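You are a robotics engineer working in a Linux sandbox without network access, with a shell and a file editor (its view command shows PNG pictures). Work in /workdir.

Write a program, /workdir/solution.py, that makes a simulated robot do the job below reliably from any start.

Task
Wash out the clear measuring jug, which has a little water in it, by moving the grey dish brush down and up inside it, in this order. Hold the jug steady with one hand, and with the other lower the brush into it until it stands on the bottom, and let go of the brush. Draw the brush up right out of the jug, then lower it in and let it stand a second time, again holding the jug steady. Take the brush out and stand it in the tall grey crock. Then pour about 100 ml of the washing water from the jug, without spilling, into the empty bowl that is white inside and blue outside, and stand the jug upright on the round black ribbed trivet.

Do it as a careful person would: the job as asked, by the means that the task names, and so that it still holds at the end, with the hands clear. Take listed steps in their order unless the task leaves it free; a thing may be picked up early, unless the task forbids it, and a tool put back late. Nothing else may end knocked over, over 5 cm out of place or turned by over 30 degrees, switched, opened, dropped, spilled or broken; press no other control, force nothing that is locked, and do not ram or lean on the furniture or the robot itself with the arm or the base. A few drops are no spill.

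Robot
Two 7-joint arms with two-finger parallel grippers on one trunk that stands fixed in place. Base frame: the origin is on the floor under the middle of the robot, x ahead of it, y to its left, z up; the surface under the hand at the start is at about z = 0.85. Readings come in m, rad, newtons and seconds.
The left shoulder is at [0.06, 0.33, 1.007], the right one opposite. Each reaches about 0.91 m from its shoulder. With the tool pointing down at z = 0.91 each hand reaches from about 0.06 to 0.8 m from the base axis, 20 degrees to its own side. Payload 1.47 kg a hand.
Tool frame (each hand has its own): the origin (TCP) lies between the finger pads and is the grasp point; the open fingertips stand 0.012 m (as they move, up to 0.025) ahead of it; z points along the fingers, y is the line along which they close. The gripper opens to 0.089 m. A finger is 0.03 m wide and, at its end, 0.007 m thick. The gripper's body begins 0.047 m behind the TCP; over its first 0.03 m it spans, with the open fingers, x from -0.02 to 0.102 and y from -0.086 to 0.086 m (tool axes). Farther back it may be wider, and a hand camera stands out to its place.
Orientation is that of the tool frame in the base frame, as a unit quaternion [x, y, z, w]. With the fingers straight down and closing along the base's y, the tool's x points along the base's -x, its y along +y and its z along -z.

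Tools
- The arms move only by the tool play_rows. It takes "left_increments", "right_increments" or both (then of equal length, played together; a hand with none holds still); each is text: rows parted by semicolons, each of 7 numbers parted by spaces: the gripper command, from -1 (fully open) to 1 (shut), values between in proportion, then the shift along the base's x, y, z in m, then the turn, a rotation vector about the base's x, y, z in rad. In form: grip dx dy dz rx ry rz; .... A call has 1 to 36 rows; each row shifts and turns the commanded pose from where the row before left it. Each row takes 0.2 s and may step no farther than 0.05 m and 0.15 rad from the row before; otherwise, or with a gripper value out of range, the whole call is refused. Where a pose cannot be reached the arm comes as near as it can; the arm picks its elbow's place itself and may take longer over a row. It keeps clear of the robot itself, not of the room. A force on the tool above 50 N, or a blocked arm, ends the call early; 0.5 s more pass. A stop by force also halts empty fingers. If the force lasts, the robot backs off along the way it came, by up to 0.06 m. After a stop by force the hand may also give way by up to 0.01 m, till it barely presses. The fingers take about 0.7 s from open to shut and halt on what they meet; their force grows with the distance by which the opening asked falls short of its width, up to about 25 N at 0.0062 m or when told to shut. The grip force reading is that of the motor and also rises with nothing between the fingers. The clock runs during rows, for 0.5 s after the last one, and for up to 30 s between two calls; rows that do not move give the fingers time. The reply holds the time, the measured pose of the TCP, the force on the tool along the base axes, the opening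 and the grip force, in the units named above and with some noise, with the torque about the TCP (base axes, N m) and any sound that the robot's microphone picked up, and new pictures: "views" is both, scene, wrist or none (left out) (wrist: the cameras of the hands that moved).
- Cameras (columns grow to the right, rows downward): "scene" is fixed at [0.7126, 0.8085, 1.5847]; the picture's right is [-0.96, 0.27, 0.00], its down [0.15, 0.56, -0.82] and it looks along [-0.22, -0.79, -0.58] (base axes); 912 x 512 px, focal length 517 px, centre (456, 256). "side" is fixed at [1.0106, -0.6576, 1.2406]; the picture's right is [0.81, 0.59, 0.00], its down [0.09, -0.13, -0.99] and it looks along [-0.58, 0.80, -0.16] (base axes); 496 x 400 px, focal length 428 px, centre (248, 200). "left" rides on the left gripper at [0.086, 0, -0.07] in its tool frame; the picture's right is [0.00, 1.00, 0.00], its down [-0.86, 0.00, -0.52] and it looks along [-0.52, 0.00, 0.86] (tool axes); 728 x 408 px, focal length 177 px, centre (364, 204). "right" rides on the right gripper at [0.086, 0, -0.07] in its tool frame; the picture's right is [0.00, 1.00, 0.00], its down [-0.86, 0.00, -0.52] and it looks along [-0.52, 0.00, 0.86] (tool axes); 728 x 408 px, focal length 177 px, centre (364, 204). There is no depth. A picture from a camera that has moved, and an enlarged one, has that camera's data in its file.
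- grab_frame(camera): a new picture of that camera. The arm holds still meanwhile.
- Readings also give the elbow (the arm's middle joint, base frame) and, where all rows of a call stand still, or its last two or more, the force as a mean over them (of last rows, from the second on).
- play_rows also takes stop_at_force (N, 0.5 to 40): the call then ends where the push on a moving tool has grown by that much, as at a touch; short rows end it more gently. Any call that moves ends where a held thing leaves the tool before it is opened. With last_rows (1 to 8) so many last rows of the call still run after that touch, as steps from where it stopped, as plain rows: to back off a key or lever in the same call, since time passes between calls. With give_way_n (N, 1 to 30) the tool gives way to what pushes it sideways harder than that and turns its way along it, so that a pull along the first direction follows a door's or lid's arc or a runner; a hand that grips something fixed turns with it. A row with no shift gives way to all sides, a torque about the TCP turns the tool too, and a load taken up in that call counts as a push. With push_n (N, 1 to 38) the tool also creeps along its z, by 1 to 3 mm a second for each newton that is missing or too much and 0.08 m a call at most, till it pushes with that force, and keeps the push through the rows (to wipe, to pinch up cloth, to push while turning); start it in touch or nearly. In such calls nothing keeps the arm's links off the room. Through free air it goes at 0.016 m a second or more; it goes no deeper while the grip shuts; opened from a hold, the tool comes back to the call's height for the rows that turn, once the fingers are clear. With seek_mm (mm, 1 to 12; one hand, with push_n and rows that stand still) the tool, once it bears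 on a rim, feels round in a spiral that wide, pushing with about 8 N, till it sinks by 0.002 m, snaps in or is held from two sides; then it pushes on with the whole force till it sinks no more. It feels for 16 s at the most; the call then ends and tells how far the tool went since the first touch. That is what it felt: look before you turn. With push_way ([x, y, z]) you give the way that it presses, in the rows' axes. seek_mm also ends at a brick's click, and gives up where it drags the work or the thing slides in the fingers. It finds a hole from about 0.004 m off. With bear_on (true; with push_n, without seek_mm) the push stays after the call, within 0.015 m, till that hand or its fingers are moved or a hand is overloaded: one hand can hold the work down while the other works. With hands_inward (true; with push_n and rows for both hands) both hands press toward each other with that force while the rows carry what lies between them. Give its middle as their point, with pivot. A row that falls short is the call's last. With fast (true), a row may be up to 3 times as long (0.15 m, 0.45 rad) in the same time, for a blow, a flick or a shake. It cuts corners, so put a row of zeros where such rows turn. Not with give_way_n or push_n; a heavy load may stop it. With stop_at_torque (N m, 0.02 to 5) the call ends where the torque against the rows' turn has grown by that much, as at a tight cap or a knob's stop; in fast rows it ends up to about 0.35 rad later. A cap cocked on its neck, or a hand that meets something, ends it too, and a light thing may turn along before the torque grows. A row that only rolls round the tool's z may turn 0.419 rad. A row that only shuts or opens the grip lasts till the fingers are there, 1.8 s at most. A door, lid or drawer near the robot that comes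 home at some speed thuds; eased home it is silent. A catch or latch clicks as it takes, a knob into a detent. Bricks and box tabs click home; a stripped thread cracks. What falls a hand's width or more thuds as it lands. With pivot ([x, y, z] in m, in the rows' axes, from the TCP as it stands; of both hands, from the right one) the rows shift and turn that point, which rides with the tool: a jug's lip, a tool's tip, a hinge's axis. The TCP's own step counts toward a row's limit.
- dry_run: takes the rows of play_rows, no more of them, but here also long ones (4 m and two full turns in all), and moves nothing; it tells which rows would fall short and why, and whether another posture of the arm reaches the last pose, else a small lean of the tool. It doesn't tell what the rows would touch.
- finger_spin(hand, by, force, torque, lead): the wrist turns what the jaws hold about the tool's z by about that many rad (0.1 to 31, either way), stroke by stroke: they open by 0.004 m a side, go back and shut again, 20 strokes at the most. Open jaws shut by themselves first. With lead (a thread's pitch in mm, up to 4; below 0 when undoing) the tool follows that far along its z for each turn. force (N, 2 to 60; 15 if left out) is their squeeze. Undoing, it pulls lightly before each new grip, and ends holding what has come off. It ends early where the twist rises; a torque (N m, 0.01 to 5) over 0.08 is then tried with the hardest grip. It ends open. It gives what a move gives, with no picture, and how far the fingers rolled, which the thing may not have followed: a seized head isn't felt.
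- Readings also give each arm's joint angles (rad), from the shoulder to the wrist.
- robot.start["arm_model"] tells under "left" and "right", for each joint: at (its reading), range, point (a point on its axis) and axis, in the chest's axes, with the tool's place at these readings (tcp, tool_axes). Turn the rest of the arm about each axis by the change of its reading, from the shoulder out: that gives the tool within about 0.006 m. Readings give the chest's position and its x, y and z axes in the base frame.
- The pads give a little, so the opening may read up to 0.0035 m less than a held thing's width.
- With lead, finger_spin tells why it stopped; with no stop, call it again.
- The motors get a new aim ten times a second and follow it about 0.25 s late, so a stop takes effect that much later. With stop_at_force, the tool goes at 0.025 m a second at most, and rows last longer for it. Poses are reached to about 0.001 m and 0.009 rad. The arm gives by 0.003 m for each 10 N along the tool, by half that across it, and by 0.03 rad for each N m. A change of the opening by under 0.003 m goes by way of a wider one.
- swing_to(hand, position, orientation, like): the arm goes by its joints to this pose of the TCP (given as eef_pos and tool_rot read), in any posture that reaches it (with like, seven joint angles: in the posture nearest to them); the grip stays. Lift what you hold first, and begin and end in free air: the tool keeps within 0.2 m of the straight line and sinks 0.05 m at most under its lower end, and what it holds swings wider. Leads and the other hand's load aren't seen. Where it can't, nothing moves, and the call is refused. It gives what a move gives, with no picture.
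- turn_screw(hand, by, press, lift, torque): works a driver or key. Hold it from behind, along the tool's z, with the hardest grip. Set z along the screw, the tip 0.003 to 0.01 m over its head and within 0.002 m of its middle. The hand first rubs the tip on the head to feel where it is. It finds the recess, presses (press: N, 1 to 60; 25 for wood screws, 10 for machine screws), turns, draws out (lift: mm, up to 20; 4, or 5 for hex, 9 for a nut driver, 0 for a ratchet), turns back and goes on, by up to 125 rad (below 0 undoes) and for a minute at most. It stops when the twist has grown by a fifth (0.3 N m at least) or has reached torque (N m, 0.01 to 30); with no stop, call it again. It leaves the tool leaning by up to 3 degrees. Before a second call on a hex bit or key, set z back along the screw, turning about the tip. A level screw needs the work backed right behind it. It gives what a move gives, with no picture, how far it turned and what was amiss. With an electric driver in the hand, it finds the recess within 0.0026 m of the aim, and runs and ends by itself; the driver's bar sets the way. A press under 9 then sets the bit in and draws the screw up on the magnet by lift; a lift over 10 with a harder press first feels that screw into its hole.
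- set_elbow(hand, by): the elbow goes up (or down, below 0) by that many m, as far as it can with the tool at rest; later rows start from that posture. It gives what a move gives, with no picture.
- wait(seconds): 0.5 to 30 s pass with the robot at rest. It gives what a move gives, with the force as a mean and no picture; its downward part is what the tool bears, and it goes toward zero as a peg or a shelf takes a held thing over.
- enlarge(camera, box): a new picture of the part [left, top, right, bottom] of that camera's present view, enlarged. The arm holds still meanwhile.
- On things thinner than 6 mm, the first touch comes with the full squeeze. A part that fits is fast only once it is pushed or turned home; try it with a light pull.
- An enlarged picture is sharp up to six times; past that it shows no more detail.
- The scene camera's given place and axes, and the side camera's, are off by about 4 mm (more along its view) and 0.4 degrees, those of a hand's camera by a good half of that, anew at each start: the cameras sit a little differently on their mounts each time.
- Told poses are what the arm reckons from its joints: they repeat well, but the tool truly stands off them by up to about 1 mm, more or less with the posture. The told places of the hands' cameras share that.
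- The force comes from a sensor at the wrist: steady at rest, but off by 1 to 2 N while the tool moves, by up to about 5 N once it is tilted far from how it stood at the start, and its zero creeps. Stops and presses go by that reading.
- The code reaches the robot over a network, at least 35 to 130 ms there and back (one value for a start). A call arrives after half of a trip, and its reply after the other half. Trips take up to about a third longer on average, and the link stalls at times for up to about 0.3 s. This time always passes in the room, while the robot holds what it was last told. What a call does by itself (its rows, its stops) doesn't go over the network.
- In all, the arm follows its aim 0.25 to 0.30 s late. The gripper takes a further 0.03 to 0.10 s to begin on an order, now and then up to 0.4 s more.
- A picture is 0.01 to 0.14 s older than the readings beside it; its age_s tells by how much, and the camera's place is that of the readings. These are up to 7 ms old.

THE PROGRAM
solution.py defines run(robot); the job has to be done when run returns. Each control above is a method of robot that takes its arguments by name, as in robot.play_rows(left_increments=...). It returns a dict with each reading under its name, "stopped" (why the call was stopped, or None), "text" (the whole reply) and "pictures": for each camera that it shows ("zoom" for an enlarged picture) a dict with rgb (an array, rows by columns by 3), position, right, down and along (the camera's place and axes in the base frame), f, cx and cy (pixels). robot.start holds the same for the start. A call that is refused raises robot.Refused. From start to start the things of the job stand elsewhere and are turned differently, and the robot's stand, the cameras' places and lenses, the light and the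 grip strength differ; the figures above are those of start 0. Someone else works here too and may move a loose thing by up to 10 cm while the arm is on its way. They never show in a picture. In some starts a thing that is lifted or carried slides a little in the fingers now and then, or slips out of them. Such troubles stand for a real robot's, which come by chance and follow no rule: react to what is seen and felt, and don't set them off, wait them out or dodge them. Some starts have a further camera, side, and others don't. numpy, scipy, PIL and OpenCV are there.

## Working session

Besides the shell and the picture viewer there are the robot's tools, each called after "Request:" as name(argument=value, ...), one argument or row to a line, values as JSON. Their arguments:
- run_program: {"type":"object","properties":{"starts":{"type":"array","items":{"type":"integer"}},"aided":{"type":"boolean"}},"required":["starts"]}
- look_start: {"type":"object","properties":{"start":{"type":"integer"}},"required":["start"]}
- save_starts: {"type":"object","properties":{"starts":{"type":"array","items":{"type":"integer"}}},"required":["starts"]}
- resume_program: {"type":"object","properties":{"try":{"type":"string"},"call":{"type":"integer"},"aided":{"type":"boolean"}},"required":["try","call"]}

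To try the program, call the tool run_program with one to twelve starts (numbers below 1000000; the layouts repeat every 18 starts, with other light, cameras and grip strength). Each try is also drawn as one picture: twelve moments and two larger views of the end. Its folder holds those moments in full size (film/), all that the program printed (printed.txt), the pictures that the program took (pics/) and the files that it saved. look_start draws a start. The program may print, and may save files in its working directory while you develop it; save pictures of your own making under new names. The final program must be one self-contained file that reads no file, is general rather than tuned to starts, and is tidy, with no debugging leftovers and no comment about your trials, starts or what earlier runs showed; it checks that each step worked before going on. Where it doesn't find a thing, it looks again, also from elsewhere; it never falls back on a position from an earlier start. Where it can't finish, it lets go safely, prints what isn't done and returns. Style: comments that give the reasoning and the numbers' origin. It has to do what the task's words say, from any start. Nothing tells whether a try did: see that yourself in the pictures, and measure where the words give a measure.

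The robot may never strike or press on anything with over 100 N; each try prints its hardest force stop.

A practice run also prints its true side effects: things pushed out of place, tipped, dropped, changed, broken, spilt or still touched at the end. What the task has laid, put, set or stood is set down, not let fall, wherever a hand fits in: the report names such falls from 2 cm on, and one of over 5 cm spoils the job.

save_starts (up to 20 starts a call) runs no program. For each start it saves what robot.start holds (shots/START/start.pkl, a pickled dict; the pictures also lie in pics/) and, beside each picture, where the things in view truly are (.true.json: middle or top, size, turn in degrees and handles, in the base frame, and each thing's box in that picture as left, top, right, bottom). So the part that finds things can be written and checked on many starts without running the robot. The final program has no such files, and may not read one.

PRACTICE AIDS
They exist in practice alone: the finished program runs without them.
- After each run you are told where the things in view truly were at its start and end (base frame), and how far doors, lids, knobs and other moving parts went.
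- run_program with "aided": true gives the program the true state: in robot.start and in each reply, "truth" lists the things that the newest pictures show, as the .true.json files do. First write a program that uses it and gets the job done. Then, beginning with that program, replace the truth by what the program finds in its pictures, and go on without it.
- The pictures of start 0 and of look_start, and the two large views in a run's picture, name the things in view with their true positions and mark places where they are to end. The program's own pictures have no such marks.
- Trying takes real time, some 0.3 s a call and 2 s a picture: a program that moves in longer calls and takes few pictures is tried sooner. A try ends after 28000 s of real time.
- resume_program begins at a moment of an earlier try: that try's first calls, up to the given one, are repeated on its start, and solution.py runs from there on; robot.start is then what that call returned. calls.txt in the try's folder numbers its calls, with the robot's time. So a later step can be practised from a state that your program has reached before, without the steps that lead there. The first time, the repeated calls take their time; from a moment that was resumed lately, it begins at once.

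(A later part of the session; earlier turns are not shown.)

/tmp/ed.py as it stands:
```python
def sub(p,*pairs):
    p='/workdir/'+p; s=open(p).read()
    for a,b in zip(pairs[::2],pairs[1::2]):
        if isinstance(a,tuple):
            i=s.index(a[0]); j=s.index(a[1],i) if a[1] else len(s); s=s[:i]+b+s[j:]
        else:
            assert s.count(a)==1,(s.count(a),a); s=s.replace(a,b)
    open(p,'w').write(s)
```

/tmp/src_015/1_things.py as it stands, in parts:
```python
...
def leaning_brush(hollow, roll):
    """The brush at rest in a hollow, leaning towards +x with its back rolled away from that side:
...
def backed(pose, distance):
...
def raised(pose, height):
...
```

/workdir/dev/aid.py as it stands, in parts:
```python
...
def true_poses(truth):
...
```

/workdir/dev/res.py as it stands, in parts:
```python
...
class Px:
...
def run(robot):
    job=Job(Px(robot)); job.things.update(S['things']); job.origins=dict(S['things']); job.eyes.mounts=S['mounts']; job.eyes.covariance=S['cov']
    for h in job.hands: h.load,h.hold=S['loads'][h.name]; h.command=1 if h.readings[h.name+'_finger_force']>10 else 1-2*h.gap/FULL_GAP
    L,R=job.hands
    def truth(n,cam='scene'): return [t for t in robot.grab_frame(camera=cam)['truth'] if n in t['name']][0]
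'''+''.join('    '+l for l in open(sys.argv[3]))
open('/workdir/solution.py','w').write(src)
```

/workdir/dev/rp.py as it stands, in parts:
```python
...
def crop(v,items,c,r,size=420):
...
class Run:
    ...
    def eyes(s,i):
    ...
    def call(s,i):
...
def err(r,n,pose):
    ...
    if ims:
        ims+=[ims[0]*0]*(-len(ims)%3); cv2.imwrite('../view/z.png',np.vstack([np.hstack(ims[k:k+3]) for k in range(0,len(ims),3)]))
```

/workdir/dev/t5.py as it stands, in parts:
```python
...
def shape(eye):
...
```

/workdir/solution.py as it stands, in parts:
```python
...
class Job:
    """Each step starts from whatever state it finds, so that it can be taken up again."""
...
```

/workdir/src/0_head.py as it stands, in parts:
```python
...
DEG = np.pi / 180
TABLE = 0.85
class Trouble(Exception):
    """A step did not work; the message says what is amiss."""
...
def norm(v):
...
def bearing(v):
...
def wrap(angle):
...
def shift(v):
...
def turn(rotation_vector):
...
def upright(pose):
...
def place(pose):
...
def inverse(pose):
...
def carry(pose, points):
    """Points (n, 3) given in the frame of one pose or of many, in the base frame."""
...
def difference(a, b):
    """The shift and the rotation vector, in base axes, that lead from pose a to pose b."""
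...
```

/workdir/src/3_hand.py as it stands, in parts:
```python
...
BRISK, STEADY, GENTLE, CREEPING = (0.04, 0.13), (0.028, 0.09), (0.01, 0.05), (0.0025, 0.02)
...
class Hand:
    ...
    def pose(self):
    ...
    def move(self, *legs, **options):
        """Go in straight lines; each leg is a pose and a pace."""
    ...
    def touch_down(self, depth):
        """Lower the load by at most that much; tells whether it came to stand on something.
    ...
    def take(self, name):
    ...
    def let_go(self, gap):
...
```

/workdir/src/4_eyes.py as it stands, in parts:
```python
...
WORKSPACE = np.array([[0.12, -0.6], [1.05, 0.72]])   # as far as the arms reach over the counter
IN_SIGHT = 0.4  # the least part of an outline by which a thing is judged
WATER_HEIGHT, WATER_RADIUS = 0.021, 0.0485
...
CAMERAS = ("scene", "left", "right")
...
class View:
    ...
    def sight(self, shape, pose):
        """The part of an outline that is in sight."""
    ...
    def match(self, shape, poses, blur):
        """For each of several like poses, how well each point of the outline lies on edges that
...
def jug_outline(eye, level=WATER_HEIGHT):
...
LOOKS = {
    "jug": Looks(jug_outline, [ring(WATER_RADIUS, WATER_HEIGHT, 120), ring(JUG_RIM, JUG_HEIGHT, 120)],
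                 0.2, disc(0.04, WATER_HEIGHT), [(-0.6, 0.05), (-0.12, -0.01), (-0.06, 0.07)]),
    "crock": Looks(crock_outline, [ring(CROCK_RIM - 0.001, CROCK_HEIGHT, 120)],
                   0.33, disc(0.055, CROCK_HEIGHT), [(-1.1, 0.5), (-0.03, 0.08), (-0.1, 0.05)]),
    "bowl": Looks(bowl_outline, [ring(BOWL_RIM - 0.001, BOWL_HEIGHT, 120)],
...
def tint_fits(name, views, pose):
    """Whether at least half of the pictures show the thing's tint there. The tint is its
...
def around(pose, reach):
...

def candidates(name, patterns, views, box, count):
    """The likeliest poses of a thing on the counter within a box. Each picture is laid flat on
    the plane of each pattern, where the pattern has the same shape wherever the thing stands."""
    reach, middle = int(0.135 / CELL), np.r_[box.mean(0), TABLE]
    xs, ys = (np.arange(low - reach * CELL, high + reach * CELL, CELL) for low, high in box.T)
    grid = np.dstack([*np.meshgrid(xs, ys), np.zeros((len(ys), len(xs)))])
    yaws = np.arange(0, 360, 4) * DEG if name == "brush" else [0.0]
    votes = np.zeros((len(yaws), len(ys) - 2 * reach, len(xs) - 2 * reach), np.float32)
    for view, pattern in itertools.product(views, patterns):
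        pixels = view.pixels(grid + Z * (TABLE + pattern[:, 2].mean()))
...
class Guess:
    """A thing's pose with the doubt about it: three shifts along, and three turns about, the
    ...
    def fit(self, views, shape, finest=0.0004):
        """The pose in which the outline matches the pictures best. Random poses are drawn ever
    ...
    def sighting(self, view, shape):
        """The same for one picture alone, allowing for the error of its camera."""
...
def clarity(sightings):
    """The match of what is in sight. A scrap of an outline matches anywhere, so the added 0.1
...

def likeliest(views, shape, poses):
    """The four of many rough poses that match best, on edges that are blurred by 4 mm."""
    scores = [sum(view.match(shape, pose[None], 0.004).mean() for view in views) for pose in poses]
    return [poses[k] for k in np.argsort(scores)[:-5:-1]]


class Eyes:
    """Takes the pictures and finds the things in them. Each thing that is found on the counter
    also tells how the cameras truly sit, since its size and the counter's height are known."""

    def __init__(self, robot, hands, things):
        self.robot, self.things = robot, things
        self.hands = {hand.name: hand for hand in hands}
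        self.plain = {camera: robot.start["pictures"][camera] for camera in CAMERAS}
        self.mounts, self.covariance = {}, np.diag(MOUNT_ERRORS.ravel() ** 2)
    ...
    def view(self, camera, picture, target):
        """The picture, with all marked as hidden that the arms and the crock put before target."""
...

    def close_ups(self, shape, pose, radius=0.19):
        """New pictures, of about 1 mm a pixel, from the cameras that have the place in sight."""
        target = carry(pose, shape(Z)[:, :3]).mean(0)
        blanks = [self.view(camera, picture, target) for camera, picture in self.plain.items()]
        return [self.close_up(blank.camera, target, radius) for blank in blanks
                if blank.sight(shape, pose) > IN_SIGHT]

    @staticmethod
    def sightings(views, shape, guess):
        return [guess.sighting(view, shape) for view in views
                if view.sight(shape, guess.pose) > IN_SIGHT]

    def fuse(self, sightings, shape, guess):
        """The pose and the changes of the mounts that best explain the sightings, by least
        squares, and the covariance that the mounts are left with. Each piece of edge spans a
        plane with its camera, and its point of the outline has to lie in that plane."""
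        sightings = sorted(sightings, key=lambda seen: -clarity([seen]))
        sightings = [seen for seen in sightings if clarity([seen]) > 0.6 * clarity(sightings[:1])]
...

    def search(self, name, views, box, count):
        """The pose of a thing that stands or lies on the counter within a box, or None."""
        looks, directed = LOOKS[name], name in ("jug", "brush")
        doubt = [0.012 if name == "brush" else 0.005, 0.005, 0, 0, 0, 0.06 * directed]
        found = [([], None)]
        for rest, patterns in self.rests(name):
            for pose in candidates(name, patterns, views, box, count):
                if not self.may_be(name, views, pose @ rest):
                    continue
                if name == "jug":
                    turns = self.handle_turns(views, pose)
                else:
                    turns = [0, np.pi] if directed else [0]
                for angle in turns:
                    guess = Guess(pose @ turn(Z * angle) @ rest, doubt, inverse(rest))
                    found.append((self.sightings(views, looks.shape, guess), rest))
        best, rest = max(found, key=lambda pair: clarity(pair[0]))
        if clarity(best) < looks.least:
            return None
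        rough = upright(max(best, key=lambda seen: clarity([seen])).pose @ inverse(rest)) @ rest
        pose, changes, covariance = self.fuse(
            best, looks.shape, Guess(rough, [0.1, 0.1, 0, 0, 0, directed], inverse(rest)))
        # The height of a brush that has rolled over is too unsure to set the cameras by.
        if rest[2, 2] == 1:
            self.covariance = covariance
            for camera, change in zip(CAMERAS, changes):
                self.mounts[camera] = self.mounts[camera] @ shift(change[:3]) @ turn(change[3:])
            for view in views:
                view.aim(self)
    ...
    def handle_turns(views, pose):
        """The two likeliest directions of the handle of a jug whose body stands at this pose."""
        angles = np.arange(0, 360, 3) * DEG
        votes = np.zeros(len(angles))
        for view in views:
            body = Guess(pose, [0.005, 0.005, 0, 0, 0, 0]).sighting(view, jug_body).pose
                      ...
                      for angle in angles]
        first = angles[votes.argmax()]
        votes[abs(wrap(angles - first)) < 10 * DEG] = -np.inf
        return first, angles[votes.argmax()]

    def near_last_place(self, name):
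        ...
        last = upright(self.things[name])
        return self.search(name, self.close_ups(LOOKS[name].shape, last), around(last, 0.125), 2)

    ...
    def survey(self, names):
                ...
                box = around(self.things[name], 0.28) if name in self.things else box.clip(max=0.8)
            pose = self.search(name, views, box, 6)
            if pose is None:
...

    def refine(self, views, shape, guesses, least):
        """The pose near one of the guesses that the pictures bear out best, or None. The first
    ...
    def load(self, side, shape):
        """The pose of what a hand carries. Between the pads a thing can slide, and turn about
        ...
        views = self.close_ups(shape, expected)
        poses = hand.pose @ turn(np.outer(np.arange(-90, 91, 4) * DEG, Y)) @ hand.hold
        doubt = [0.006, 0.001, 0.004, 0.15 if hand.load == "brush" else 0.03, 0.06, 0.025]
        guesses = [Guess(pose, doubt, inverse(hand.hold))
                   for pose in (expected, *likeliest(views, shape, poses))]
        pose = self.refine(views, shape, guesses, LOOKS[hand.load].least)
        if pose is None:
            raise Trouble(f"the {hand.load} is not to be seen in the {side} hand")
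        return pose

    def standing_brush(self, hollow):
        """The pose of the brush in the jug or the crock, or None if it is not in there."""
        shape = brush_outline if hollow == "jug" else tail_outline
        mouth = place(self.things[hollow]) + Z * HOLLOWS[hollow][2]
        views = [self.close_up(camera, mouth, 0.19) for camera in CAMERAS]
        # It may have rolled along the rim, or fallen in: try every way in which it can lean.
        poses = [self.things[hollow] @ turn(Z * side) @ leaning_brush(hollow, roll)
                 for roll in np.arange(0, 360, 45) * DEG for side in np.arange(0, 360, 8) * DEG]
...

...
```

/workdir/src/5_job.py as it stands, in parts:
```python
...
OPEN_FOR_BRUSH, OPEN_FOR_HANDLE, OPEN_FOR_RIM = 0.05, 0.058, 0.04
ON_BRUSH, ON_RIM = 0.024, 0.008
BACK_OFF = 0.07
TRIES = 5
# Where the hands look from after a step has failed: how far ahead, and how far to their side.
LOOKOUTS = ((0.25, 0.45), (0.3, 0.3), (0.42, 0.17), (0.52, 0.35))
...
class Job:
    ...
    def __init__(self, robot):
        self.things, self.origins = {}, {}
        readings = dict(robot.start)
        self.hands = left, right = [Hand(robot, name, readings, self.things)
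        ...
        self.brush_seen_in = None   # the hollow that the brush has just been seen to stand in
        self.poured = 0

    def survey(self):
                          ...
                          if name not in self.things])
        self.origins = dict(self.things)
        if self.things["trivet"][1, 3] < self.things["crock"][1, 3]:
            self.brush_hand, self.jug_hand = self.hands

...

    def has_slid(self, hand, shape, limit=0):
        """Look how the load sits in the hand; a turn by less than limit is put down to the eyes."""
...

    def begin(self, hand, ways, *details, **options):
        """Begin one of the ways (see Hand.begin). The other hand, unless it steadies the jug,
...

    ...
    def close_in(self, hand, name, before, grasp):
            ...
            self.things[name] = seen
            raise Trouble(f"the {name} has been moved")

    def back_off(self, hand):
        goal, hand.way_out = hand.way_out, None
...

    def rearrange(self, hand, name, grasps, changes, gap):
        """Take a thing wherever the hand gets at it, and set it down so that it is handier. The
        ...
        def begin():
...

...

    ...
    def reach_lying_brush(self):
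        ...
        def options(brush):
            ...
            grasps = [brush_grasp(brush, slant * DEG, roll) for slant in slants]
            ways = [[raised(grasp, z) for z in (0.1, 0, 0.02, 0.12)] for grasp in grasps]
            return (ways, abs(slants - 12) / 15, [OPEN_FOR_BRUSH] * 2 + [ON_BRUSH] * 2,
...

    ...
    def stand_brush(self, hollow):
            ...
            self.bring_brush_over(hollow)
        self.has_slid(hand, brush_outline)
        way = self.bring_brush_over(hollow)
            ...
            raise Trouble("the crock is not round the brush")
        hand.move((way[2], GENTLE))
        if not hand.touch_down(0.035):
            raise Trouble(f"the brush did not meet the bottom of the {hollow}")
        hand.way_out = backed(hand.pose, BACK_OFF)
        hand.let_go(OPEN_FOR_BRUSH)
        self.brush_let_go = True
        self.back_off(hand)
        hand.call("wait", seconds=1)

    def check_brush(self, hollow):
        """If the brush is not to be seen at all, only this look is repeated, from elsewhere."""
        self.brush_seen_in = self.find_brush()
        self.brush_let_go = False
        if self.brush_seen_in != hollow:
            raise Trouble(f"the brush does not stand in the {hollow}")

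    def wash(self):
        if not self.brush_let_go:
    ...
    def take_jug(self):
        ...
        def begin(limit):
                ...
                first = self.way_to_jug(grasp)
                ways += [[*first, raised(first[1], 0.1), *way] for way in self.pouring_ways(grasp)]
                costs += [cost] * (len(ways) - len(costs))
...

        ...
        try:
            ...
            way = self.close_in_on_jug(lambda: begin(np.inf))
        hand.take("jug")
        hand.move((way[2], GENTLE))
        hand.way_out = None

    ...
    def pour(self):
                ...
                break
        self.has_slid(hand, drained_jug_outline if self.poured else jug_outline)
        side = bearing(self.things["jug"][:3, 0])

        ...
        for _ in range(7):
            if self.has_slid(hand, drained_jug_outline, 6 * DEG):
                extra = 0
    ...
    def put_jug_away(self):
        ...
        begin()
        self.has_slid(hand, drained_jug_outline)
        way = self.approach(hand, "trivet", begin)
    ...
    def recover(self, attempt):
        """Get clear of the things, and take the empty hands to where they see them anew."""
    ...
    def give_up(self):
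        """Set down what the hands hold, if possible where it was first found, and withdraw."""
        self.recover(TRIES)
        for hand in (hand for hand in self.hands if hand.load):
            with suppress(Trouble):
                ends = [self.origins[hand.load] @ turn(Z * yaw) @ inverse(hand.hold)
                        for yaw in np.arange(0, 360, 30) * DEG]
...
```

```bash
cd /workdir/dev; export OMP_NUM_THREADS=1; cat > sl.py <<'EOF'
from lib import *
for f in sorted(glob.glob(f'../runs/{sys.argv[1]}_*/rec.pkl')):
    D=pickle.load(open(f,'rb'))
    for i,r in enumerate(D['rec']):
        if r['name']!='load' or np.ndim(r['out'])!=2: continue
        n,hold=r['loads'][r['args'][0]]; exp=r['things'][n]; tool=exp@inverse(hold); ch=inverse(tool)@r['out']@inverse(hold); m,ro=difference(np.eye(4),ch)
        if norm(m)>.006 or abs(ro[1])>6*DEG: print(f.split('/')[2],i,n,'slide(tool)',np.round(m*1000),'turn',np.round(ro/DEG),'down(tool)',np.round(-tool[2,:3],1),r['readings'][r['args'][0]+'_finger_gap'])
EOF
python3 sl.py '0[12][135]'
cat > /tmp/body.py <<'EOF'
L.load='jug'; L.hold=inverse(L.pose)@job.things['jug']
def show():
    t=truth('jug','left'); e=carry(L.pose@L.hold,np.array([[.0145,0,.0725]]))[0]
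    print(L.readings['clock'],L.gap,'at',np.array(t['centre']),'off',np.round(1000*(t['centre']-e)),t['tilt'],L.readings['left_wrist_force'],L.readings['left_wrist_torque'])
show()
for k in range(6):
    L.move((raised(L.pose,.02),GENTLE)); show()
EOF
python3 res.py 021_start90 21 /tmp/body.py
```

```text
013_start55 5 brush slide(tool) [-6.  0.  2.] turn [-1. -0.  0.] down(tool) [-1.  -0.   0.3] 0.0247
013_start55 11 brush slide(tool) [-8.  0.  5.] turn [-3. -1.  1.] down(tool) [-1.  -0.   0.3] 0.0247
013_start55 21 jug slide(tool) [-1. -0.  2.] turn [1. 8. 2.] down(tool) [ 0.4 -0.6  0.7] 0.0061
013_start69 5 brush slide(tool) [-8. -0.  0.] turn [-1.  4.  0.] down(tool) [-1.  -0.   0.1] 0.0248
013_start69 21 jug slide(tool) [ 0. -0. -1.] turn [0. 6. 1.] down(tool) [ 0.4 -0.6  0.7] 0.0064
015_start54 13 brush slide(tool) [-7. -0. -1.] turn [ 1.  1. -0.] down(tool) [-1.  -0.   0.3] 0.0248
015_start65 7 brush slide(tool) [-6. -0. -2.] turn [-4. -1.  0.] down(tool) [-1.   0.   0.1] 0.0248
015_start68 13 brush slide(tool) [-7. -0. -1.] turn [ 2. -0. -1.] down(tool) [-1.  -0.  -0.1] 0.0253
015_start79 19 brush slide(tool) [-1.  1. -2.] turn [ 8. -9.  3.] down(tool) [-0.9  0.   0.3] 0.016
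021_start79 35 brush slide(tool) [-7.  1. -4.] turn [ 8. -0. -1.] down(tool) [-1.   0.   0.3] 0.024
021_start94 9 brush slide(tool) [-6. -0.  3.] turn [ 1.  0. -0.] down(tool) [-1.   0.   0.3] 0.0249
```

Request:
resume_program(
  try="021_start90",
  call=149,
  aided=true,
)

```text
start 90: the program ran to its end; ended at 224 s after 13 calls; force stops 0; side effects: measuring jug is still touched; picture: runs/023_start90/film.png
truly, at the start (base frame, m): measuring jug middle [0.5, 0.108, 0.922], turned 22.0 degrees; dish brush middle [0.36, -0.149, 0.87], turned 95.0 degrees; utensil crock middle [0.647, -0.206, 0.93], turned -36.0 degrees; cereal bowl middle [0.415, 0.343, 0.884], turned 108.0 degrees; trivet top [0.791, 0.246, 0.868], turned 66.0 degrees
truly, at the end (base frame, m): measuring jug middle [0.5, 0.105, 1.03], turned 21.0 degrees; dish brush middle [0.666, -0.217, 0.977], turned 153.0 degrees; utensil crock middle [0.647, -0.206, 0.93], turned -36.0 degrees; cereal bowl middle [0.415, 0.343, 0.884], turned 108.0 degrees; trivet top [0.791, 0.246, 0.868], turned 66.0 degrees; trivet middle [0.791, 0.246, 0.859], turned 66.0 degrees; wooden bowl middle [0.83, -0.1, 0.882], turned -90.0 degrees
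truly, parts that move: left hot plate heat dial turns from 210 (shut) to 0 (open) degrees: 210 at the start, 210 to 210 on the way, 210 at the end; dial turns from 0 (shut) to 355 (open) degrees: 0 at the start, 0 to 0 on the way, 0 at the end
215.2 0.0065 at [0.498 0.107 0.923] off [-0. -1.  0.] 1 [-0.6, 1.1, -0.4] [-0.2, -0.09, 0.05]
216.7 0.0068 at [0.502 0.105 0.928] off [  3.  -3. -13.] 3 [-0.3, 0.8, -2.8] [-0.18, -0.15, 0.05]
218.2 0.0068 at [0.501 0.104 0.949] off [  2.  -3. -13.] 3 [-0.1, 0.6, -3.0] [-0.15, -0.14, 0.04]
219.7 0.0068 at [0.501 0.105 0.97 ] off [  2.  -3. -13.] 3 [-0.2, 1.0, -2.9] [-0.22, -0.16, 0.04]
221.1 0.0068 at [0.501 0.105 0.99 ] off [  2.  -3. -13.] 2 [-0.2, 1.0, -2.8] [-0.21, -0.17, 0.06]
222.5 0.0068 at [0.501 0.104 1.01 ] off [  2.  -3. -13.] 2 [0.0, 1.0, -3.0] [-0.22, -0.14, 0.05]
224.0 0.0068 at [0.5   0.105 1.03 ] off [  1.  -3. -13.] 2 [0.0, 0.7, -3.0] [-0.18, -0.14, 0.03]
```

```bash
cd /workdir/dev; export OMP_NUM_THREADS=1; python3 - <<'EOF'
from rp import *
out=[]
for f in sorted(glob.glob('../runs/0[12][135]_*/rec.pkl')):
    if '011' in f: continue
    R=Run(f.split('/')[2])
    for i,r in enumerate(R.rec):
        if r['name']!='load': continue
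        e,r=R.eyes(i); h=e.hands[r['args'][0]]; shape=vars(lib)[r['args'][1]]; pose=h.pose@h.hold; target=carry(pose,shape(Z)[:,:3]).mean(0)
        s=[round(e.view(c,p,target).sight(shape,pose),2) for c,p in e.plain.items()]; out.append((max(s),s[CAMERAS.index(h.name)],[float(x) for x in s],f.split('/')[2],i,h.load))
for o in sorted(out)[:14]: print(*o)
print()
for o in sorted(out,key=lambda o:o[1])[:8]: print(*o)
R=Run('021_start104'); ims=[]
for i in (0,1,2):
    e,r,n,pose,o=R.call(i); P=R.rec[2]['after']['brush']; c=place(P)
    S=[Guess(P,[.004,.004,0,0,0,.03]).sighting(v,brush_outline) for v in e.V]; print([(round(clarity([s]),2),round(s.sight,2),tint_fits('brush',[s.view],s.pose)) for s in S],clarity(S))
    ims+=[crop(v,[],c,.2,330) for v in e.V]
cv2.imwrite('../view/z.png',np.vstack([np.hstack(ims[k:k+3]) for k in range(0,len(ims),3)]))
EOF
```

```text
0.38 0.38 [0.06, 0.0, 0.38] 021_start104 20 brush
0.38 0.38 [0.11, 0.0, 0.38] 021_start104 16 brush
0.38 0.38 [0.11, 0.0, 0.38] 021_start104 24 brush
0.39 0.39 [0.11, 0.0, 0.39] 021_start104 11 brush
0.39 0.39 [0.11, 0.0, 0.39] 021_start104 12 brush
0.41 0.41 [0.24, 0.0, 0.41] 021_start104 9 brush
0.48 0.48 [0.45, 0.48, 0.02] 013_start67 21 jug
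0.48 0.48 [0.46, 0.48, 0.02] 013_start67 18 jug
0.54 0.54 [0.35, 0.54, 0.25] 015_start54 20 jug
0.55 0.37 [0.55, 0.0, 0.37] 015_start84 9 brush
0.55 0.48 [0.55, 0.48, 0.51] 021_start102 30 jug
0.55 0.48 [0.55, 0.48, 0.51] 021_start102 33 jug
0.55 0.55 [0.35, 0.55, 0.26] 013_start54 19 jug
0.57 0.39 [0.52, 0.57, 0.39] 015_start84 13 brush

0.55 0.37 [0.55, 0.0, 0.37] 015_start84 9 brush
0.74 0.37 [0.74, 0.0, 0.37] 021_start102 13 brush
0.63 0.38 [0.63, 0.58, 0.38] 015_start68 13 brush
0.38 0.38 [0.11, 0.0, 0.38] 021_start104 16 brush
0.38 0.38 [0.06, 0.0, 0.38] 021_start104 20 brush
0.38 0.38 [0.11, 0.0, 0.38] 021_start104 24 brush
0.67 0.39 [0.67, 0.0, 0.39] 015_start68 7 brush
0.57 0.39 [0.52, 0.57, 0.39] 015_start84 13 brush
TROUBLE the brush is not to be seen
[(np.float64(0.37), np.float64(1.0), True), (np.float64(0.14), np.float64(1.0), True), (np.float64(0.16), np.float64(1.0), True)] 0.23964218457637118
TROUBLE the brush is not to be seen
[(np.float64(0.38), np.float64(1.0), True), (np.float64(0.16), np.float64(1.0), True), (np.float64(0.21), np.float64(1.0), True)] 0.2677013820794177
[(np.float64(0.38), np.float64(1.0), True), (np.float64(0.25), np.float64(1.0), True), (np.float64(0.17), np.float64(1.0), True)] 0.2823041227840446
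```

View /workdir/view/z.png

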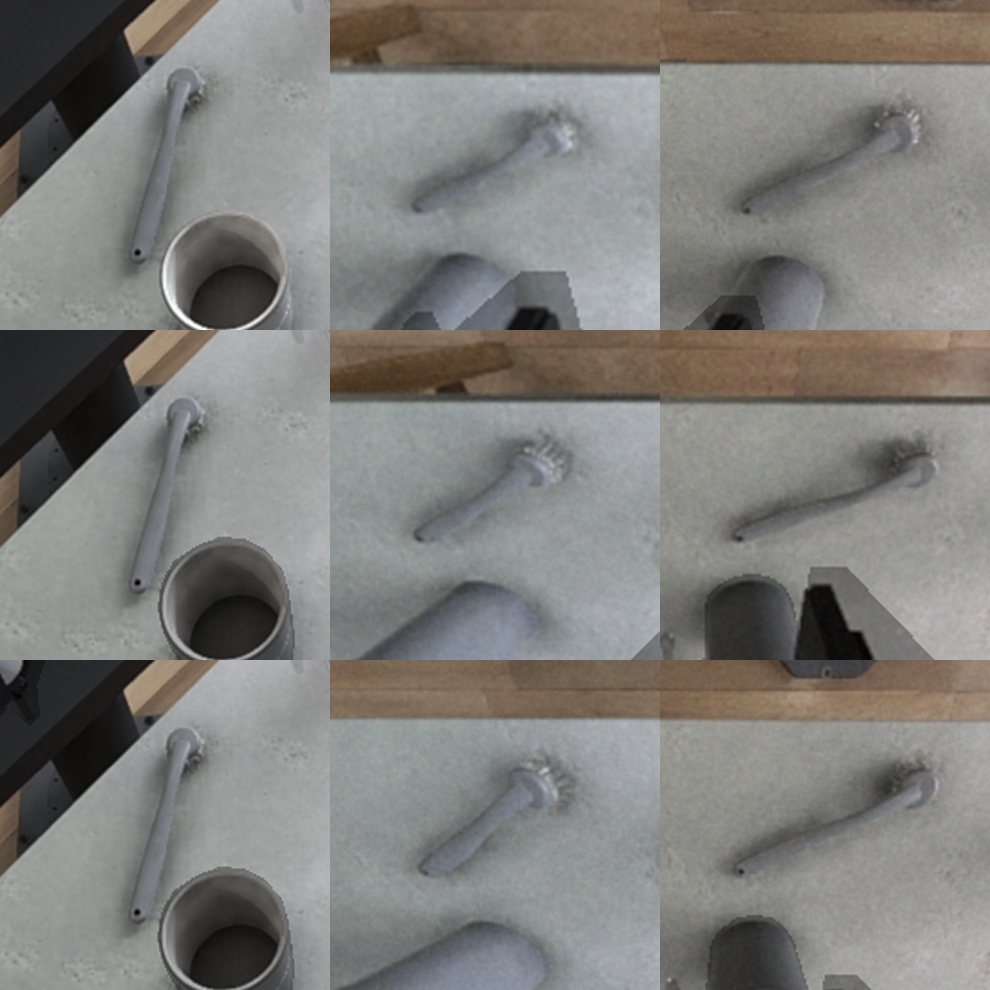

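```bash
cd /workdir/dev; export OMP_NUM_THREADS=1; python3 - <<'EOF'
from rp import *
for name,I in (('021_start79',[4,5,6,7,8,9,10,27,28]),('021_start104',[6,7,8,13,17]),('021_start90',[19,20,21])):
  R=Run(name)
  for i in I:
    e,r,n,pose,o=R.call(i); P=true_poses(r['truth'])['jug']; angles=np.arange(0,360,3)*DEG; votes=0
    for view in e.V:
        body = Guess(P, [0.005, 0.005, 0, 0, 0, 0]).sighting(view, jug_body).pose
        votes=votes+np.array([view.match(jug_marks, body @ turn([Z * angle]), 0.001).mean() for angle in angles])
    near=abs(wrap(angles))<7*DEG
    print(name,i,len(e.V),'true %.3f wrong %.3f median %.3f'%(votes[near].max(),votes[abs(wrap(angles))>15*DEG].max(),np.median(votes)),[round(v.sight(jug_handle,P),2) for v in e.V],[round(e.view(c,p,place(P)+Z*.1).sight(jug_outline,P),2) for c,p in e.plain.items()])
EOF
python3 rp.py 021_start79 5 6 28
```

```text
021_start79 4 2 true 0.873 wrong 0.556 median 0.354 [np.float64(1.0), np.float64(1.0)] [np.float64(1.0), np.float64(1.0), np.float64(0.14)]
021_start79 5 1 true 0.285 wrong 0.274 median 0.100 [np.float64(1.0)] [np.float64(0.24), np.float64(1.0), np.float64(0.14)]
021_start79 6 2 true 0.491 wrong 0.368 median 0.231 [np.float64(0.0), np.float64(1.0)] [np.float64(0.35), np.float64(1.0), np.float64(0.14)]
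021_start79 7 1 true 0.277 wrong 0.307 median 0.120 [np.float64(1.0)] [np.float64(0.2), np.float64(1.0), np.float64(0.14)]
021_start79 8 1 true 0.292 wrong 0.236 median 0.088 [np.float64(1.0)] [np.float64(0.06), np.float64(1.0), np.float64(0.14)]
021_start79 9 2 true 0.879 wrong 0.468 median 0.343 [np.float64(1.0), np.float64(1.0)] [np.float64(1.0), np.float64(1.0), np.float64(0.14)]
021_start79 10 1 true 0.279 wrong 0.271 median 0.091 [np.float64(1.0)] [np.float64(0.24), np.float64(1.0), np.float64(0.14)]
021_start79 27 1 true 0.284 wrong 0.254 median 0.111 [np.float64(1.0)] [np.float64(0.17), np.float64(1.0), np.float64(0.14)]
021_start79 28 1 true 0.207 wrong 0.212 median 0.106 [np.float64(0.34)] [np.float64(0.15), np.float64(0.75), np.float64(0.14)]
021_start104 6 2 true 0.766 wrong 0.412 median 0.286 [np.float64(1.0), np.float64(1.0)] [np.float64(1.0), np.float64(1.0), np.float64(0.0)]
021_start104 7 2 true 0.749 wrong 0.461 median 0.297 [np.float64(1.0), np.float64(0.89)] [np.float64(0.95), np.float64(0.97), np.float64(0.0)]
021_start104 8 2 true 0.535 wrong 0.369 median 0.217 [np.float64(1.0), np.float64(0.45)] [np.float64(0.93), np.float64(0.78), np.float64(0.0)]
021_start104 13 1 true 0.285 wrong 0.172 median 0.116 [np.float64(1.0)] [np.float64(0.31), np.float64(1.0), np.float64(0.0)]
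021_start104 17 1 true 0.323 wrong 0.234 median 0.136 [np.float64(1.0)] [np.float64(0.32), np.float64(1.0), np.float64(0.0)]
021_start90 19 3 true 1.032 wrong 0.574 median 0.487 [np.float64(1.0), np.float64(0.04), np.float64(1.0)] [np.float64(1.0), np.float64(0.66), np.float64(1.0)]
021_start90 20 3 true 1.182 wrong 0.627 median 0.481 [np.float64(0.7), np.float64(1.0), np.float64(1.0)] [np.float64(0.89), np.float64(0.92), np.float64(1.0)]
021_start90 21 3 true 0.874 wrong 0.590 median 0.435 [np.float64(0.11), np.float64(0.73), np.float64(0.68)] [np.float64(0.64), np.float64(0.79), np.float64(0.85)]
5 locate jug 0.3s 0.39 x0 1/1  [-23   9   0] yaw -166/-44 tilt 0.0/0 
6 locate jug 0.5s 0.40 x0 1/2  [2 3 0] yaw -41/-44 tilt 0.0/0 
28 near_l jug 0.3s 0.34 x0 1/1  [-5 26  0] yaw 75/-44 tilt 0.0/0 | before [1 2 0] yaw -47/-44 tilt 0.0/0
```

View /workdir/view/z.png

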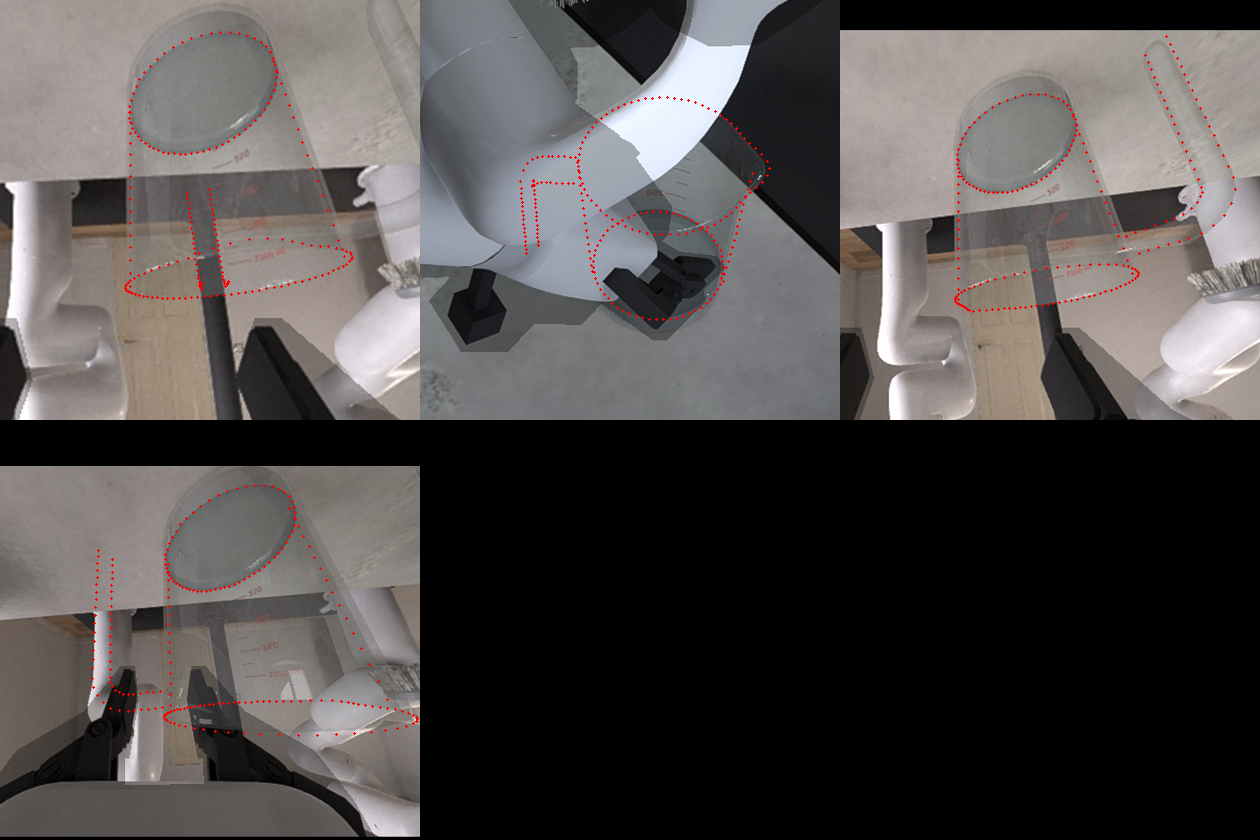

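```bash
cd /workdir/dev; export OMP_NUM_THREADS=1; python3 - <<'EOF'
from ed import sub
sub('src/4_eyes.py',
'IN_SIGHT = 0.4  # the least part','IN_SIGHT = 1 / 3   # the least part',
('def likeliest(','class Eyes:'),
'''def likeliest(views, shape, groups):
    """Of many groups of like poses, the best pose of each of the four that match best. The poses
    are rough, so the edges are blurred by 4 mm."""
    scores = np.zeros(np.shape(groups)[:2])
    for view in views:
        scores += [view.match(shape, poses, 0.004).mean(1) for poses in groups]
    return [groups[k][scores[k].argmax()] for k in np.argsort(-scores.max(1))[:4]]


''',
'''        poses = hand.pose @ turn(np.outer(np.arange(-90, 91, 4) * DEG, Y)) @ hand.hold
''','''        steps = np.linspace(-0.024, 0.024, 7)
        slides = hand.pose @ shift(list(itertools.product(steps, [0], steps)))
        poses = [slides @ turn(Y * sag * DEG) @ hand.hold for sag in range(-90, 91, 6)]
''',
'''        poses = [self.things[hollow] @ turn(Z * side) @ leaning_brush(hollow, roll)''','''        poses = [self.things[hollow] @ turn([Z * side]) @ leaning_brush(hollow, roll)''',
'''    def search(self, name, views, box, count):
        """The pose of a thing that stands or lies on the counter within a box, or None."""''',
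'''    def search(self, name, views, box, enlarged=True):
        """The pose of a thing that stands or lies on the counter within a box, or None."""''',
'candidates(name, patterns, views, box, count):\n                if','candidates(name, patterns, views, box, 2 if enlarged else 6):\n                if',
'''        if clarity(best) < looks.least:
            return None
        rough = upright(max(best, key=lambda seen: clarity([seen])).pose @ inverse(rest)) @ rest
''','''        if clarity(best) < looks.least * (1 if enlarged else 0.5):
            return None
        rough = upright(max(best, key=lambda seen: clarity([seen])).pose @ inverse(rest)) @ rest
        if clarity(best) < looks.least:
            # Too faint in the plain pictures to be sure of it: enlarged ones decide.
            return self.search(name, self.close_ups(looks.shape, rough), around(rough, 0.05))
''',
'around(last, 0.125), 2)','around(last, 0.125))',
'self.search(name, views, box, 6)','self.search(name, views, box, enlarged=False)',
'''    @staticmethod
    def handle_turns(views, pose):
        """The two likeliest directions''','''    def handle_turns(self, views, pose):
        """The likeliest directions''',
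'''        first = angles[votes.argmax()]
''','''        last = self.things.get("jug")
        if last is not None and norm(place(pose) - place(last)) < 0.015:
            # Edges behind the glass can pass for the handle. A jug that has not been shifted
            # keeps its direction unless another one matches better by a third.
            as_before = votes * (abs(wrap(angles - bearing(last[:3, 0]))) < 7 * DEG)
            if 4 / 3 * as_before.max() > votes.max():
                return [angles[as_before.argmax()]]
        first = angles[votes.argmax()]
''')
sub('src/5_job.py',
'''        self.things, self.origins = {}, {}
''','''        self.things = {}
        self.origins = {}           # where each thing was last taken up from the counter
''',
'''        self.poured = 0
''','''        self.jug_grasp = None       # the tool in the jug's frame, when the jug was taken up
        self.poured = 0
''',
'''        self.origins = dict(self.things)
''','',
('    def has_slid(','    def begin(self, hand'),
'''    def has_slid(self, hand, tolerant=False):
        """Look how the load sits in the hand. If tolerant, up to 6 mm and 6 degrees are put
        down to the eyes."""
        shape = drained_jug_outline if self.poured else LOOKS[hand.load].shape
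        pose = self.eyes.load(hand.name, shape)
        move, rotation = difference(hand.pose, pose @ inverse(hand.hold))
        if tolerant and norm(move) < 0.006 and norm(rotation) < 6 * DEG:
            return False
        self.things[hand.load], hand.hold = pose, inverse(hand.pose) @ pose
        return True

''',
'''            raise Trouble(f"the {name} has been moved")
''','''            raise Trouble(f"the {name} has been moved")
        self.origins[name] = self.things[name]
''',
'''    def rearrange(self''','''    def put_back(self, hand):
        """Set the load down where it was taken up."""
        ends = [turn(Z * yaw) @ self.origins[hand.load] for yaw in np.arange(0, 360, 30) * DEG]
        ways = []
        for yaw in np.arange(0, 360, 30) * DEG:
            end = self.origins[hand.load] @ turn(Z * yaw) @ inverse(hand.hold)
            ways.append([raised(end, LIFT), raised(end, 0.03), end, backed(end, BACK_OFF)])
        way = self.begin(hand, ways, [0] * len(ways), [OPEN_FOR_RIM] * 4, ["counter"], switch=2)
        hand.move((way[1], STEADY))
        self.set_down(hand, 0.05)

    def set_down(self, hand, depth):
        hand.touch_down(depth)
        hand.way_out = backed(hand.pose, BACK_OFF)
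        hand.let_go(hand.gap + 0.032)
        self.back_off(hand)

    def rearrange(self'''.replace('''        ends = [turn(Z * yaw) @ self.origins[hand.load] for yaw in np.arange(0, 360, 30) * DEG]
''',''),
'self.has_slid(hand, brush_outline)','self.has_slid(hand)',
'raised(first[1], 0.1), *way]','raised(first[1], LIFT), *way]',
'for z in (0.1, 0, 0.02, 0.12)]','for z in (0.1, 0, 0.02, LIFT)]',
'BACK_OFF = 0.07\n','BACK_OFF = 0.07\nLIFT = 0.12   # 0.05 m clear of the bowl\'s rim, for a load that slides down in the fingers\n',
'''        hand.move((way[2], GENTLE))
        hand.way_out = None

    def turn_jug''','''        hand.move((way[2], GENTLE))
        hand.way_out = None
        self.check_jug()

    def check_jug(self, tolerant=True):
        """Tells whether the jug has slid. The pads reach 0.025 m down its wall; once it has slid
        by a third of that, or hangs askew, it is put back to be taken anew."""
        hand = self.jug_hand
        slid = self.has_slid(hand, tolerant)
        move, rotation = difference(self.jug_grasp, inverse(hand.hold))
        if norm(move) > 0.008 or norm(rotation) > 20 * DEG:
            self.back_off(hand)
            self.put_back(hand)
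            raise Trouble("the jug slid in the fingers")
        return slid

    def turn_jug''',
'''        hand.take("jug")
''','''        hand.take("jug")
        self.jug_grasp = inverse(hand.hold)
''',
'self.has_slid(hand, drained_jug_outline if self.poured else jug_outline)','self.check_jug(tolerant=False)',
'if self.has_slid(hand, drained_jug_outline, 6 * DEG):','if self.check_jug():',
'self.has_slid(hand, drained_jug_outline)','self.has_slid(hand)',
('        for hand in (hand for hand in self.hands if hand.load):','        self.recover(TRIES)\n\n\ndef run'),
'''        for hand in self.hands:
            with suppress(Trouble):
                if hand.load:
                    self.put_back(hand)
            with suppress(Trouble):
                if hand.load:
                    self.set_down(hand, hand.pose[2, 3] - TABLE)
''',
'if possible where it was first found, and withdraw','if possible where it was taken up, and withdraw')
EOF
cat > rg.py <<'EOF'
# regression over recorded aided looks: rg.py GLOB KINDS [part nparts]; prints the outliers
from rp import *
import re,collections
F=sorted(glob.glob(f'../runs/{sys.argv[1]}_*/rec.pkl')); K=sys.argv[2].split(','); S=collections.defaultdict(list)
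if len(sys.argv)>3: F=F[int(sys.argv[3])::int(sys.argv[4])]
for f in F:
    R=Run(f.split('/')[2])
    for i,r in enumerate(R.rec):
        if not (r['name'] in K or (r['name'] in('locate','near_last_place') and r['args'][0] in K)) or not r['pics']: continue
        e,r,n,pose,out=R.call(i); s=err(r,n,pose)
        if not s: continue
        v=[float(x) for x in re.findall(r'-?\d+\.?\d*',s)]; d=norm(np.array(v[:3])); t=abs(v[5]-v[6]) if len(v)>6 else 0; y=abs((v[3]-v[4]+180)%360-180) if len(v)>4 else 0
        sl=norm(difference(r['things'][n]@inverse(r['loads'][r['args'][0]][1]),pose@inverse(r['loads'][r['args'][0]][1]))[0])*1000 if r['name']=='load' else 0
        S[r['name'],n].append((d,t,y,sl,r['dt']))
        if d>6.5 or t>3.5 or y>12 or (n=='jug' and sl>5) or (out is None and r['name']!='locate'): print(f.split('/')[2],i,r['name'],n,s,'slide %.0f'%sl,'%.2f'%e.last[0] if e.last else None,flush=True)
for k,v in S.items(): print(k,len(v),'mean',np.mean(v,0).round(1),'max',np.max(v,0).round(1))
EOF
(python3 rg.py '0[12][15]' load 0 2 > /tmp/a.txt 2>&1 & python3 rg.py '0[12][15]' load 1 2 > /tmp/b.txt 2>&1; wait); tail -n 30 /tmp/a.txt /tmp/b.txt
```

```text
==> /tmp/a.txt <==
011_start22 13 load brush [ 1  0 -2] yaw 131/132 tilt 100.2/95 slide 2 0.51
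015_start3 21 load jug [ -31 -128  -40] yaw 150/119 tilt 62.5/58 slide 45 0.29
015_start3 24 load jug [ -31 -129  -39] yaw 150/119 tilt 63.6/58 slide 46 0.30
015_start3 27 load jug [ -31 -129  -39] yaw 150/119 tilt 64.1/58 slide 46 0.29
015_start79 19 load brush [3 2 9] yaw 144/-172 tilt 95.9/99 slide 13 0.41
021_start102 13 load brush [-2 -3  1] yaw 13/32 tilt 92.8/93 slide 2 0.50
021_start102 20 load brush [-2  2 -2] yaw -8/-28 tilt 92.2/93 slide 3 0.49
021_start70 9 load brush [1 6 3] yaw 38/6 tilt 95.1/93 slide 3 0.40
021_start96 13 load brush [-2  2 -3] yaw 43/28 tilt 92.8/93 slide 5 0.48
('load', 'brush') 39 mean [3.1 0.9 6.7 3.  1. ] max [ 9.7  5.2 44.  13.2  1.4]
('load', 'jug') 45 mean [11.1  1.   2.6  4.7  1.8] max [138.3   6.1  31.   45.9   2.3]

==> /tmp/b.txt <==
015_start68 7 load brush [-3 -3 -1] yaw 126/108 tilt 92.0/93 slide 1 0.47
015_start68 13 load brush [-3 -1 -6] yaw 44/41 tilt 92.9/94 slide 7 0.48
015_start71 13 load brush [-1  0  1] yaw -8/6 tilt 91.9/93 slide 1 0.44
015_start78 7 load brush [1 0 1] yaw 74/88 tilt 92.7/93 slide 1 0.51
015_start84 13 load brush [-2  1 -3] yaw 16/0 tilt 93.3/94 slide 3 0.47
021_start79 35 load brush [ 0 -2 -5] yaw 136/162 tilt 93.4/93 slide 8 0.46
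021_start94 27 load jug [2 0 2] yaw -178/-178 tilt 2.0/3 slide 6 0.32
('load', 'brush') 34 mean [2.7 0.6 5.  2.3 1. ] max [ 6.8  1.7 26.   7.9  1.6]
('load', 'jug') 50 mean [1.9 0.7 0.9 1.7 1.7] max [6.  3.  4.  5.5 2.4]
```

```bash
cd /workdir/dev; export OMP_NUM_THREADS=1; python3 - <<'EOF'
from rp import *
R=Run('015_start3'); e,r,n,pose,o=R.call(21); old=r['out']; c=carry(old,jug_outline(Z)[:,:3]).mean(0)
print(r['args'],[(v.camera,round(v.sight(drained_jug_outline,old),2),round(v.sight(drained_jug_outline,pose),2)) for v in e.V])
for P in (old,pose): print([round(float(Guess(P,[.002]*3+[.02]*3).sighting(v,drained_jug_outline).matches.mean()),2) for v in e.V])
cv2.imwrite('../view/z.png',np.hstack([crop(v,[(drained_jug_outline,old,(0,255,0)),(drained_jug_outline,pose,(0,0,255))],c,.22,560) for v in e.V]))
EOF
```

```text
['left', 'drained_jug_outline'] [('left', np.float64(0.61), np.float64(0.64))]
[0.2]
[0.23]
```

View /workdir/view/z.png

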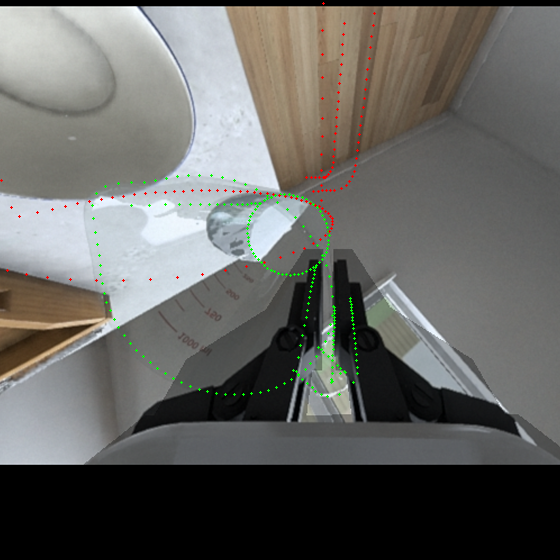

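```bash
cd /workdir/dev; export OMP_NUM_THREADS=1; python3 - <<'EOF'
from ed import sub
sub('src/4_eyes.py',
('        poses = [slides @ turn(Y * sag * DEG)','    def standing_brush'),
'''        doubt = [0.006, 0.001, 0.004, 0.15 if hand.load == "brush" else 0.03, 0.06, 0.025]
        # The wider the search, the likelier a chance match: big turns are only tried last.
        for most in (18, 90):
            poses = [slides @ turn(Y * sag * DEG) @ hand.hold for sag in range(-most, most + 1, 6)]
            guesses = [Guess(pose, doubt, inverse(hand.hold))
                       for pose in (expected, *likeliest(views, shape, poses))]
            pose = self.refine(views, shape, guesses, LOOKS[hand.load].least)
            if pose is not None:
                return pose
        raise Trouble(f"the {hand.load} is not to be seen in the {side} hand")

''')
sub('dev/res.py',"job=Job(Px(robot))","job=Job(robot)","open('/workdir/solution.py','w').write(src)",
"src+=open('/workdir/dev/log.py').read()+'\\n_r2=run\\ndef run(robot): _r2(Px(robot))\\n'\nopen('/workdir/solution.py','w').write(src)",
"    L,R=job.hands\n","""    L,R=job.hands
    def do(*steps):
        for step in steps:
            for attempt in range(TRIES):
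                try:
                    if attempt: job.recover(attempt)
                    step(); break
                except Trouble as t: print(step.__name__,t)
""")
EOF
cat > /tmp/body.py <<'EOF'
L.load='jug'; L.hold=inverse(raised(L.pose,-0.1))@job.things['jug']; job.things['jug']=L.pose@L.hold; job.jug_grasp=inverse(L.hold)
try: job.check_jug()
except Trouble as t: print(t); job.recover(1)
do(job.pour,job.put_jug_away); print(job.poured)
EOF
python3 res.py 021_start90 21 /tmp/body.py; python3 rp.py 015_start65 13
```

```text
13 load brush 2.6s 0.42 x3 2/3  [ 4 -2 -2] yaw -57/-55 tilt 141.8/144 | before [-30  49 -22] yaw -73/-55 tilt 93.0/144
```

Request:
resume_program(
  try="021_start90",
  call=150,
  aided=true,
)

```text
start 90: the program ran to its end; ended at 294 s after 68 calls; force stops 0; side effects: measuring jug is still touched; picture: runs/024_start90/film.png
truly, at the start (base frame, m): measuring jug middle [0.5, 0.108, 0.922], turned 22.0 degrees; dish brush middle [0.36, -0.149, 0.87], turned 95.0 degrees; utensil crock middle [0.647, -0.206, 0.93], turned -36.0 degrees; cereal bowl middle [0.415, 0.343, 0.884], turned 108.0 degrees; trivet top [0.791, 0.246, 0.868], turned 66.0 degrees
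truly, at the end (base frame, m): measuring jug middle [0.752, 0.294, 0.993], turned 130.0 degrees; dish brush middle [0.666, -0.217, 0.977], turned 153.0 degrees; utensil crock middle [0.647, -0.206, 0.93], turned -36.0 degrees; cereal bowl middle [0.414, 0.344, 0.884], turned 109.0 degrees; trivet top [0.791, 0.246, 0.868], turned 66.0 degrees; trivet middle [0.791, 0.246, 0.859], turned 66.0 degrees; strawberry middle [0.754, 0.549, 0.912], turned 106.0 degrees; strawberry middle [0.74, 0.546, 0.891], turned 153.0 degrees; strawberry middle [0.77, 0.572, 0.891], turned 12.0 degrees; strawberry middle [0.713, 0.572, 0.889], turned -154.0 degrees; cereal bowl middle [0.74, 0.58, 0.893], turned -90.0 degrees; strawberry middle [0.732, 0.599, 0.909], turned -66.0 degrees; cereal tin lid middle [1.045, 0.15, 0.989], turned -84.0 degrees; wooden tray middle [0.825, 0.576, 0.881], turned 0.0 degrees; strawberry middle [0.717, 0.604, 0.888], turned -86.0 degrees; strawberry middle [0.76, 0.611, 0.889], turned -78.0 degrees
the jug is not to be seen in the left hand
pour the jug is not to be seen in the left hand
pour the jug is not to be seen in the left hand
pour the jug is not to be seen in the left hand
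pour the jug is not to be seen in the left hand
pour the jug is not to be seen in the left hand
put_jug_away the jug is not to be seen in the left hand
put_jug_away the jug is not to be seen in the left hand
put_jug_away the jug is not to be seen in the left hand
put_jug_away the jug is not to be seen in the left hand
put_jug_away the jug is not to be seen in the left hand
0
real 234 s, cpu 39 s
```

```bash
cd /workdir/dev; export OMP_NUM_THREADS=1; python3 - <<'EOF'
from rp import *
R=Run('024_start90'); e,r,n,pose,o=R.call(0); old=r['things']['jug']; c=carry(old,jug_outline(Z)[:,:3]).mean(0); h=e.hands['left']
t=[t for t in r['truth'] if 'jug' in t['name']][0]; print(t)
g=Guess(shift([.009,-.005,-.023])@old,[.004]*3+[.1]*3,shift([.0145,0,.0725])); P=g.fit(e.V,jug_outline,.001)
ch=inverse(h.pose)@P@inverse(h.hold); m,ro=difference(np.eye(4),ch); print('tool slide',m,ro/DEG,err(r,'jug',P))
for Q in (old,P): print([round(clarity([Guess(Q,[.002]*3+[.02]*3).sighting(v,jug_outline)]),2) for v in e.V])
cv2.imwrite('../view/z.png',np.hstack([crop(v,[(jug_outline,old,(0,0,255)),(jug_outline,P,(0,255,0))],c,.16,500) for v in e.V]))
EOF
```

```text
TROUBLE the jug is not to be seen in the left hand
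{'name': 'measuring jug', 'centre': [0.523, 0.102, 0.992], 'size': [0.173, 0.12, 0.145], 'yaw': 18.0, 'tilt': 18, 'foot_top_z': [0.89, 1.095], 'handles': [[0.594, 0.126, 1.02]]}
tool slide [-0.005 -0.002  0.018] [15.347 -2.578  8.951] [-1 -1  2] yaw 18/18 tilt 17.6/18
[np.float64(0.01), np.float64(0.1), np.float64(0.13)]
[np.float64(0.32), np.float64(0.33), np.float64(0.33)]
```

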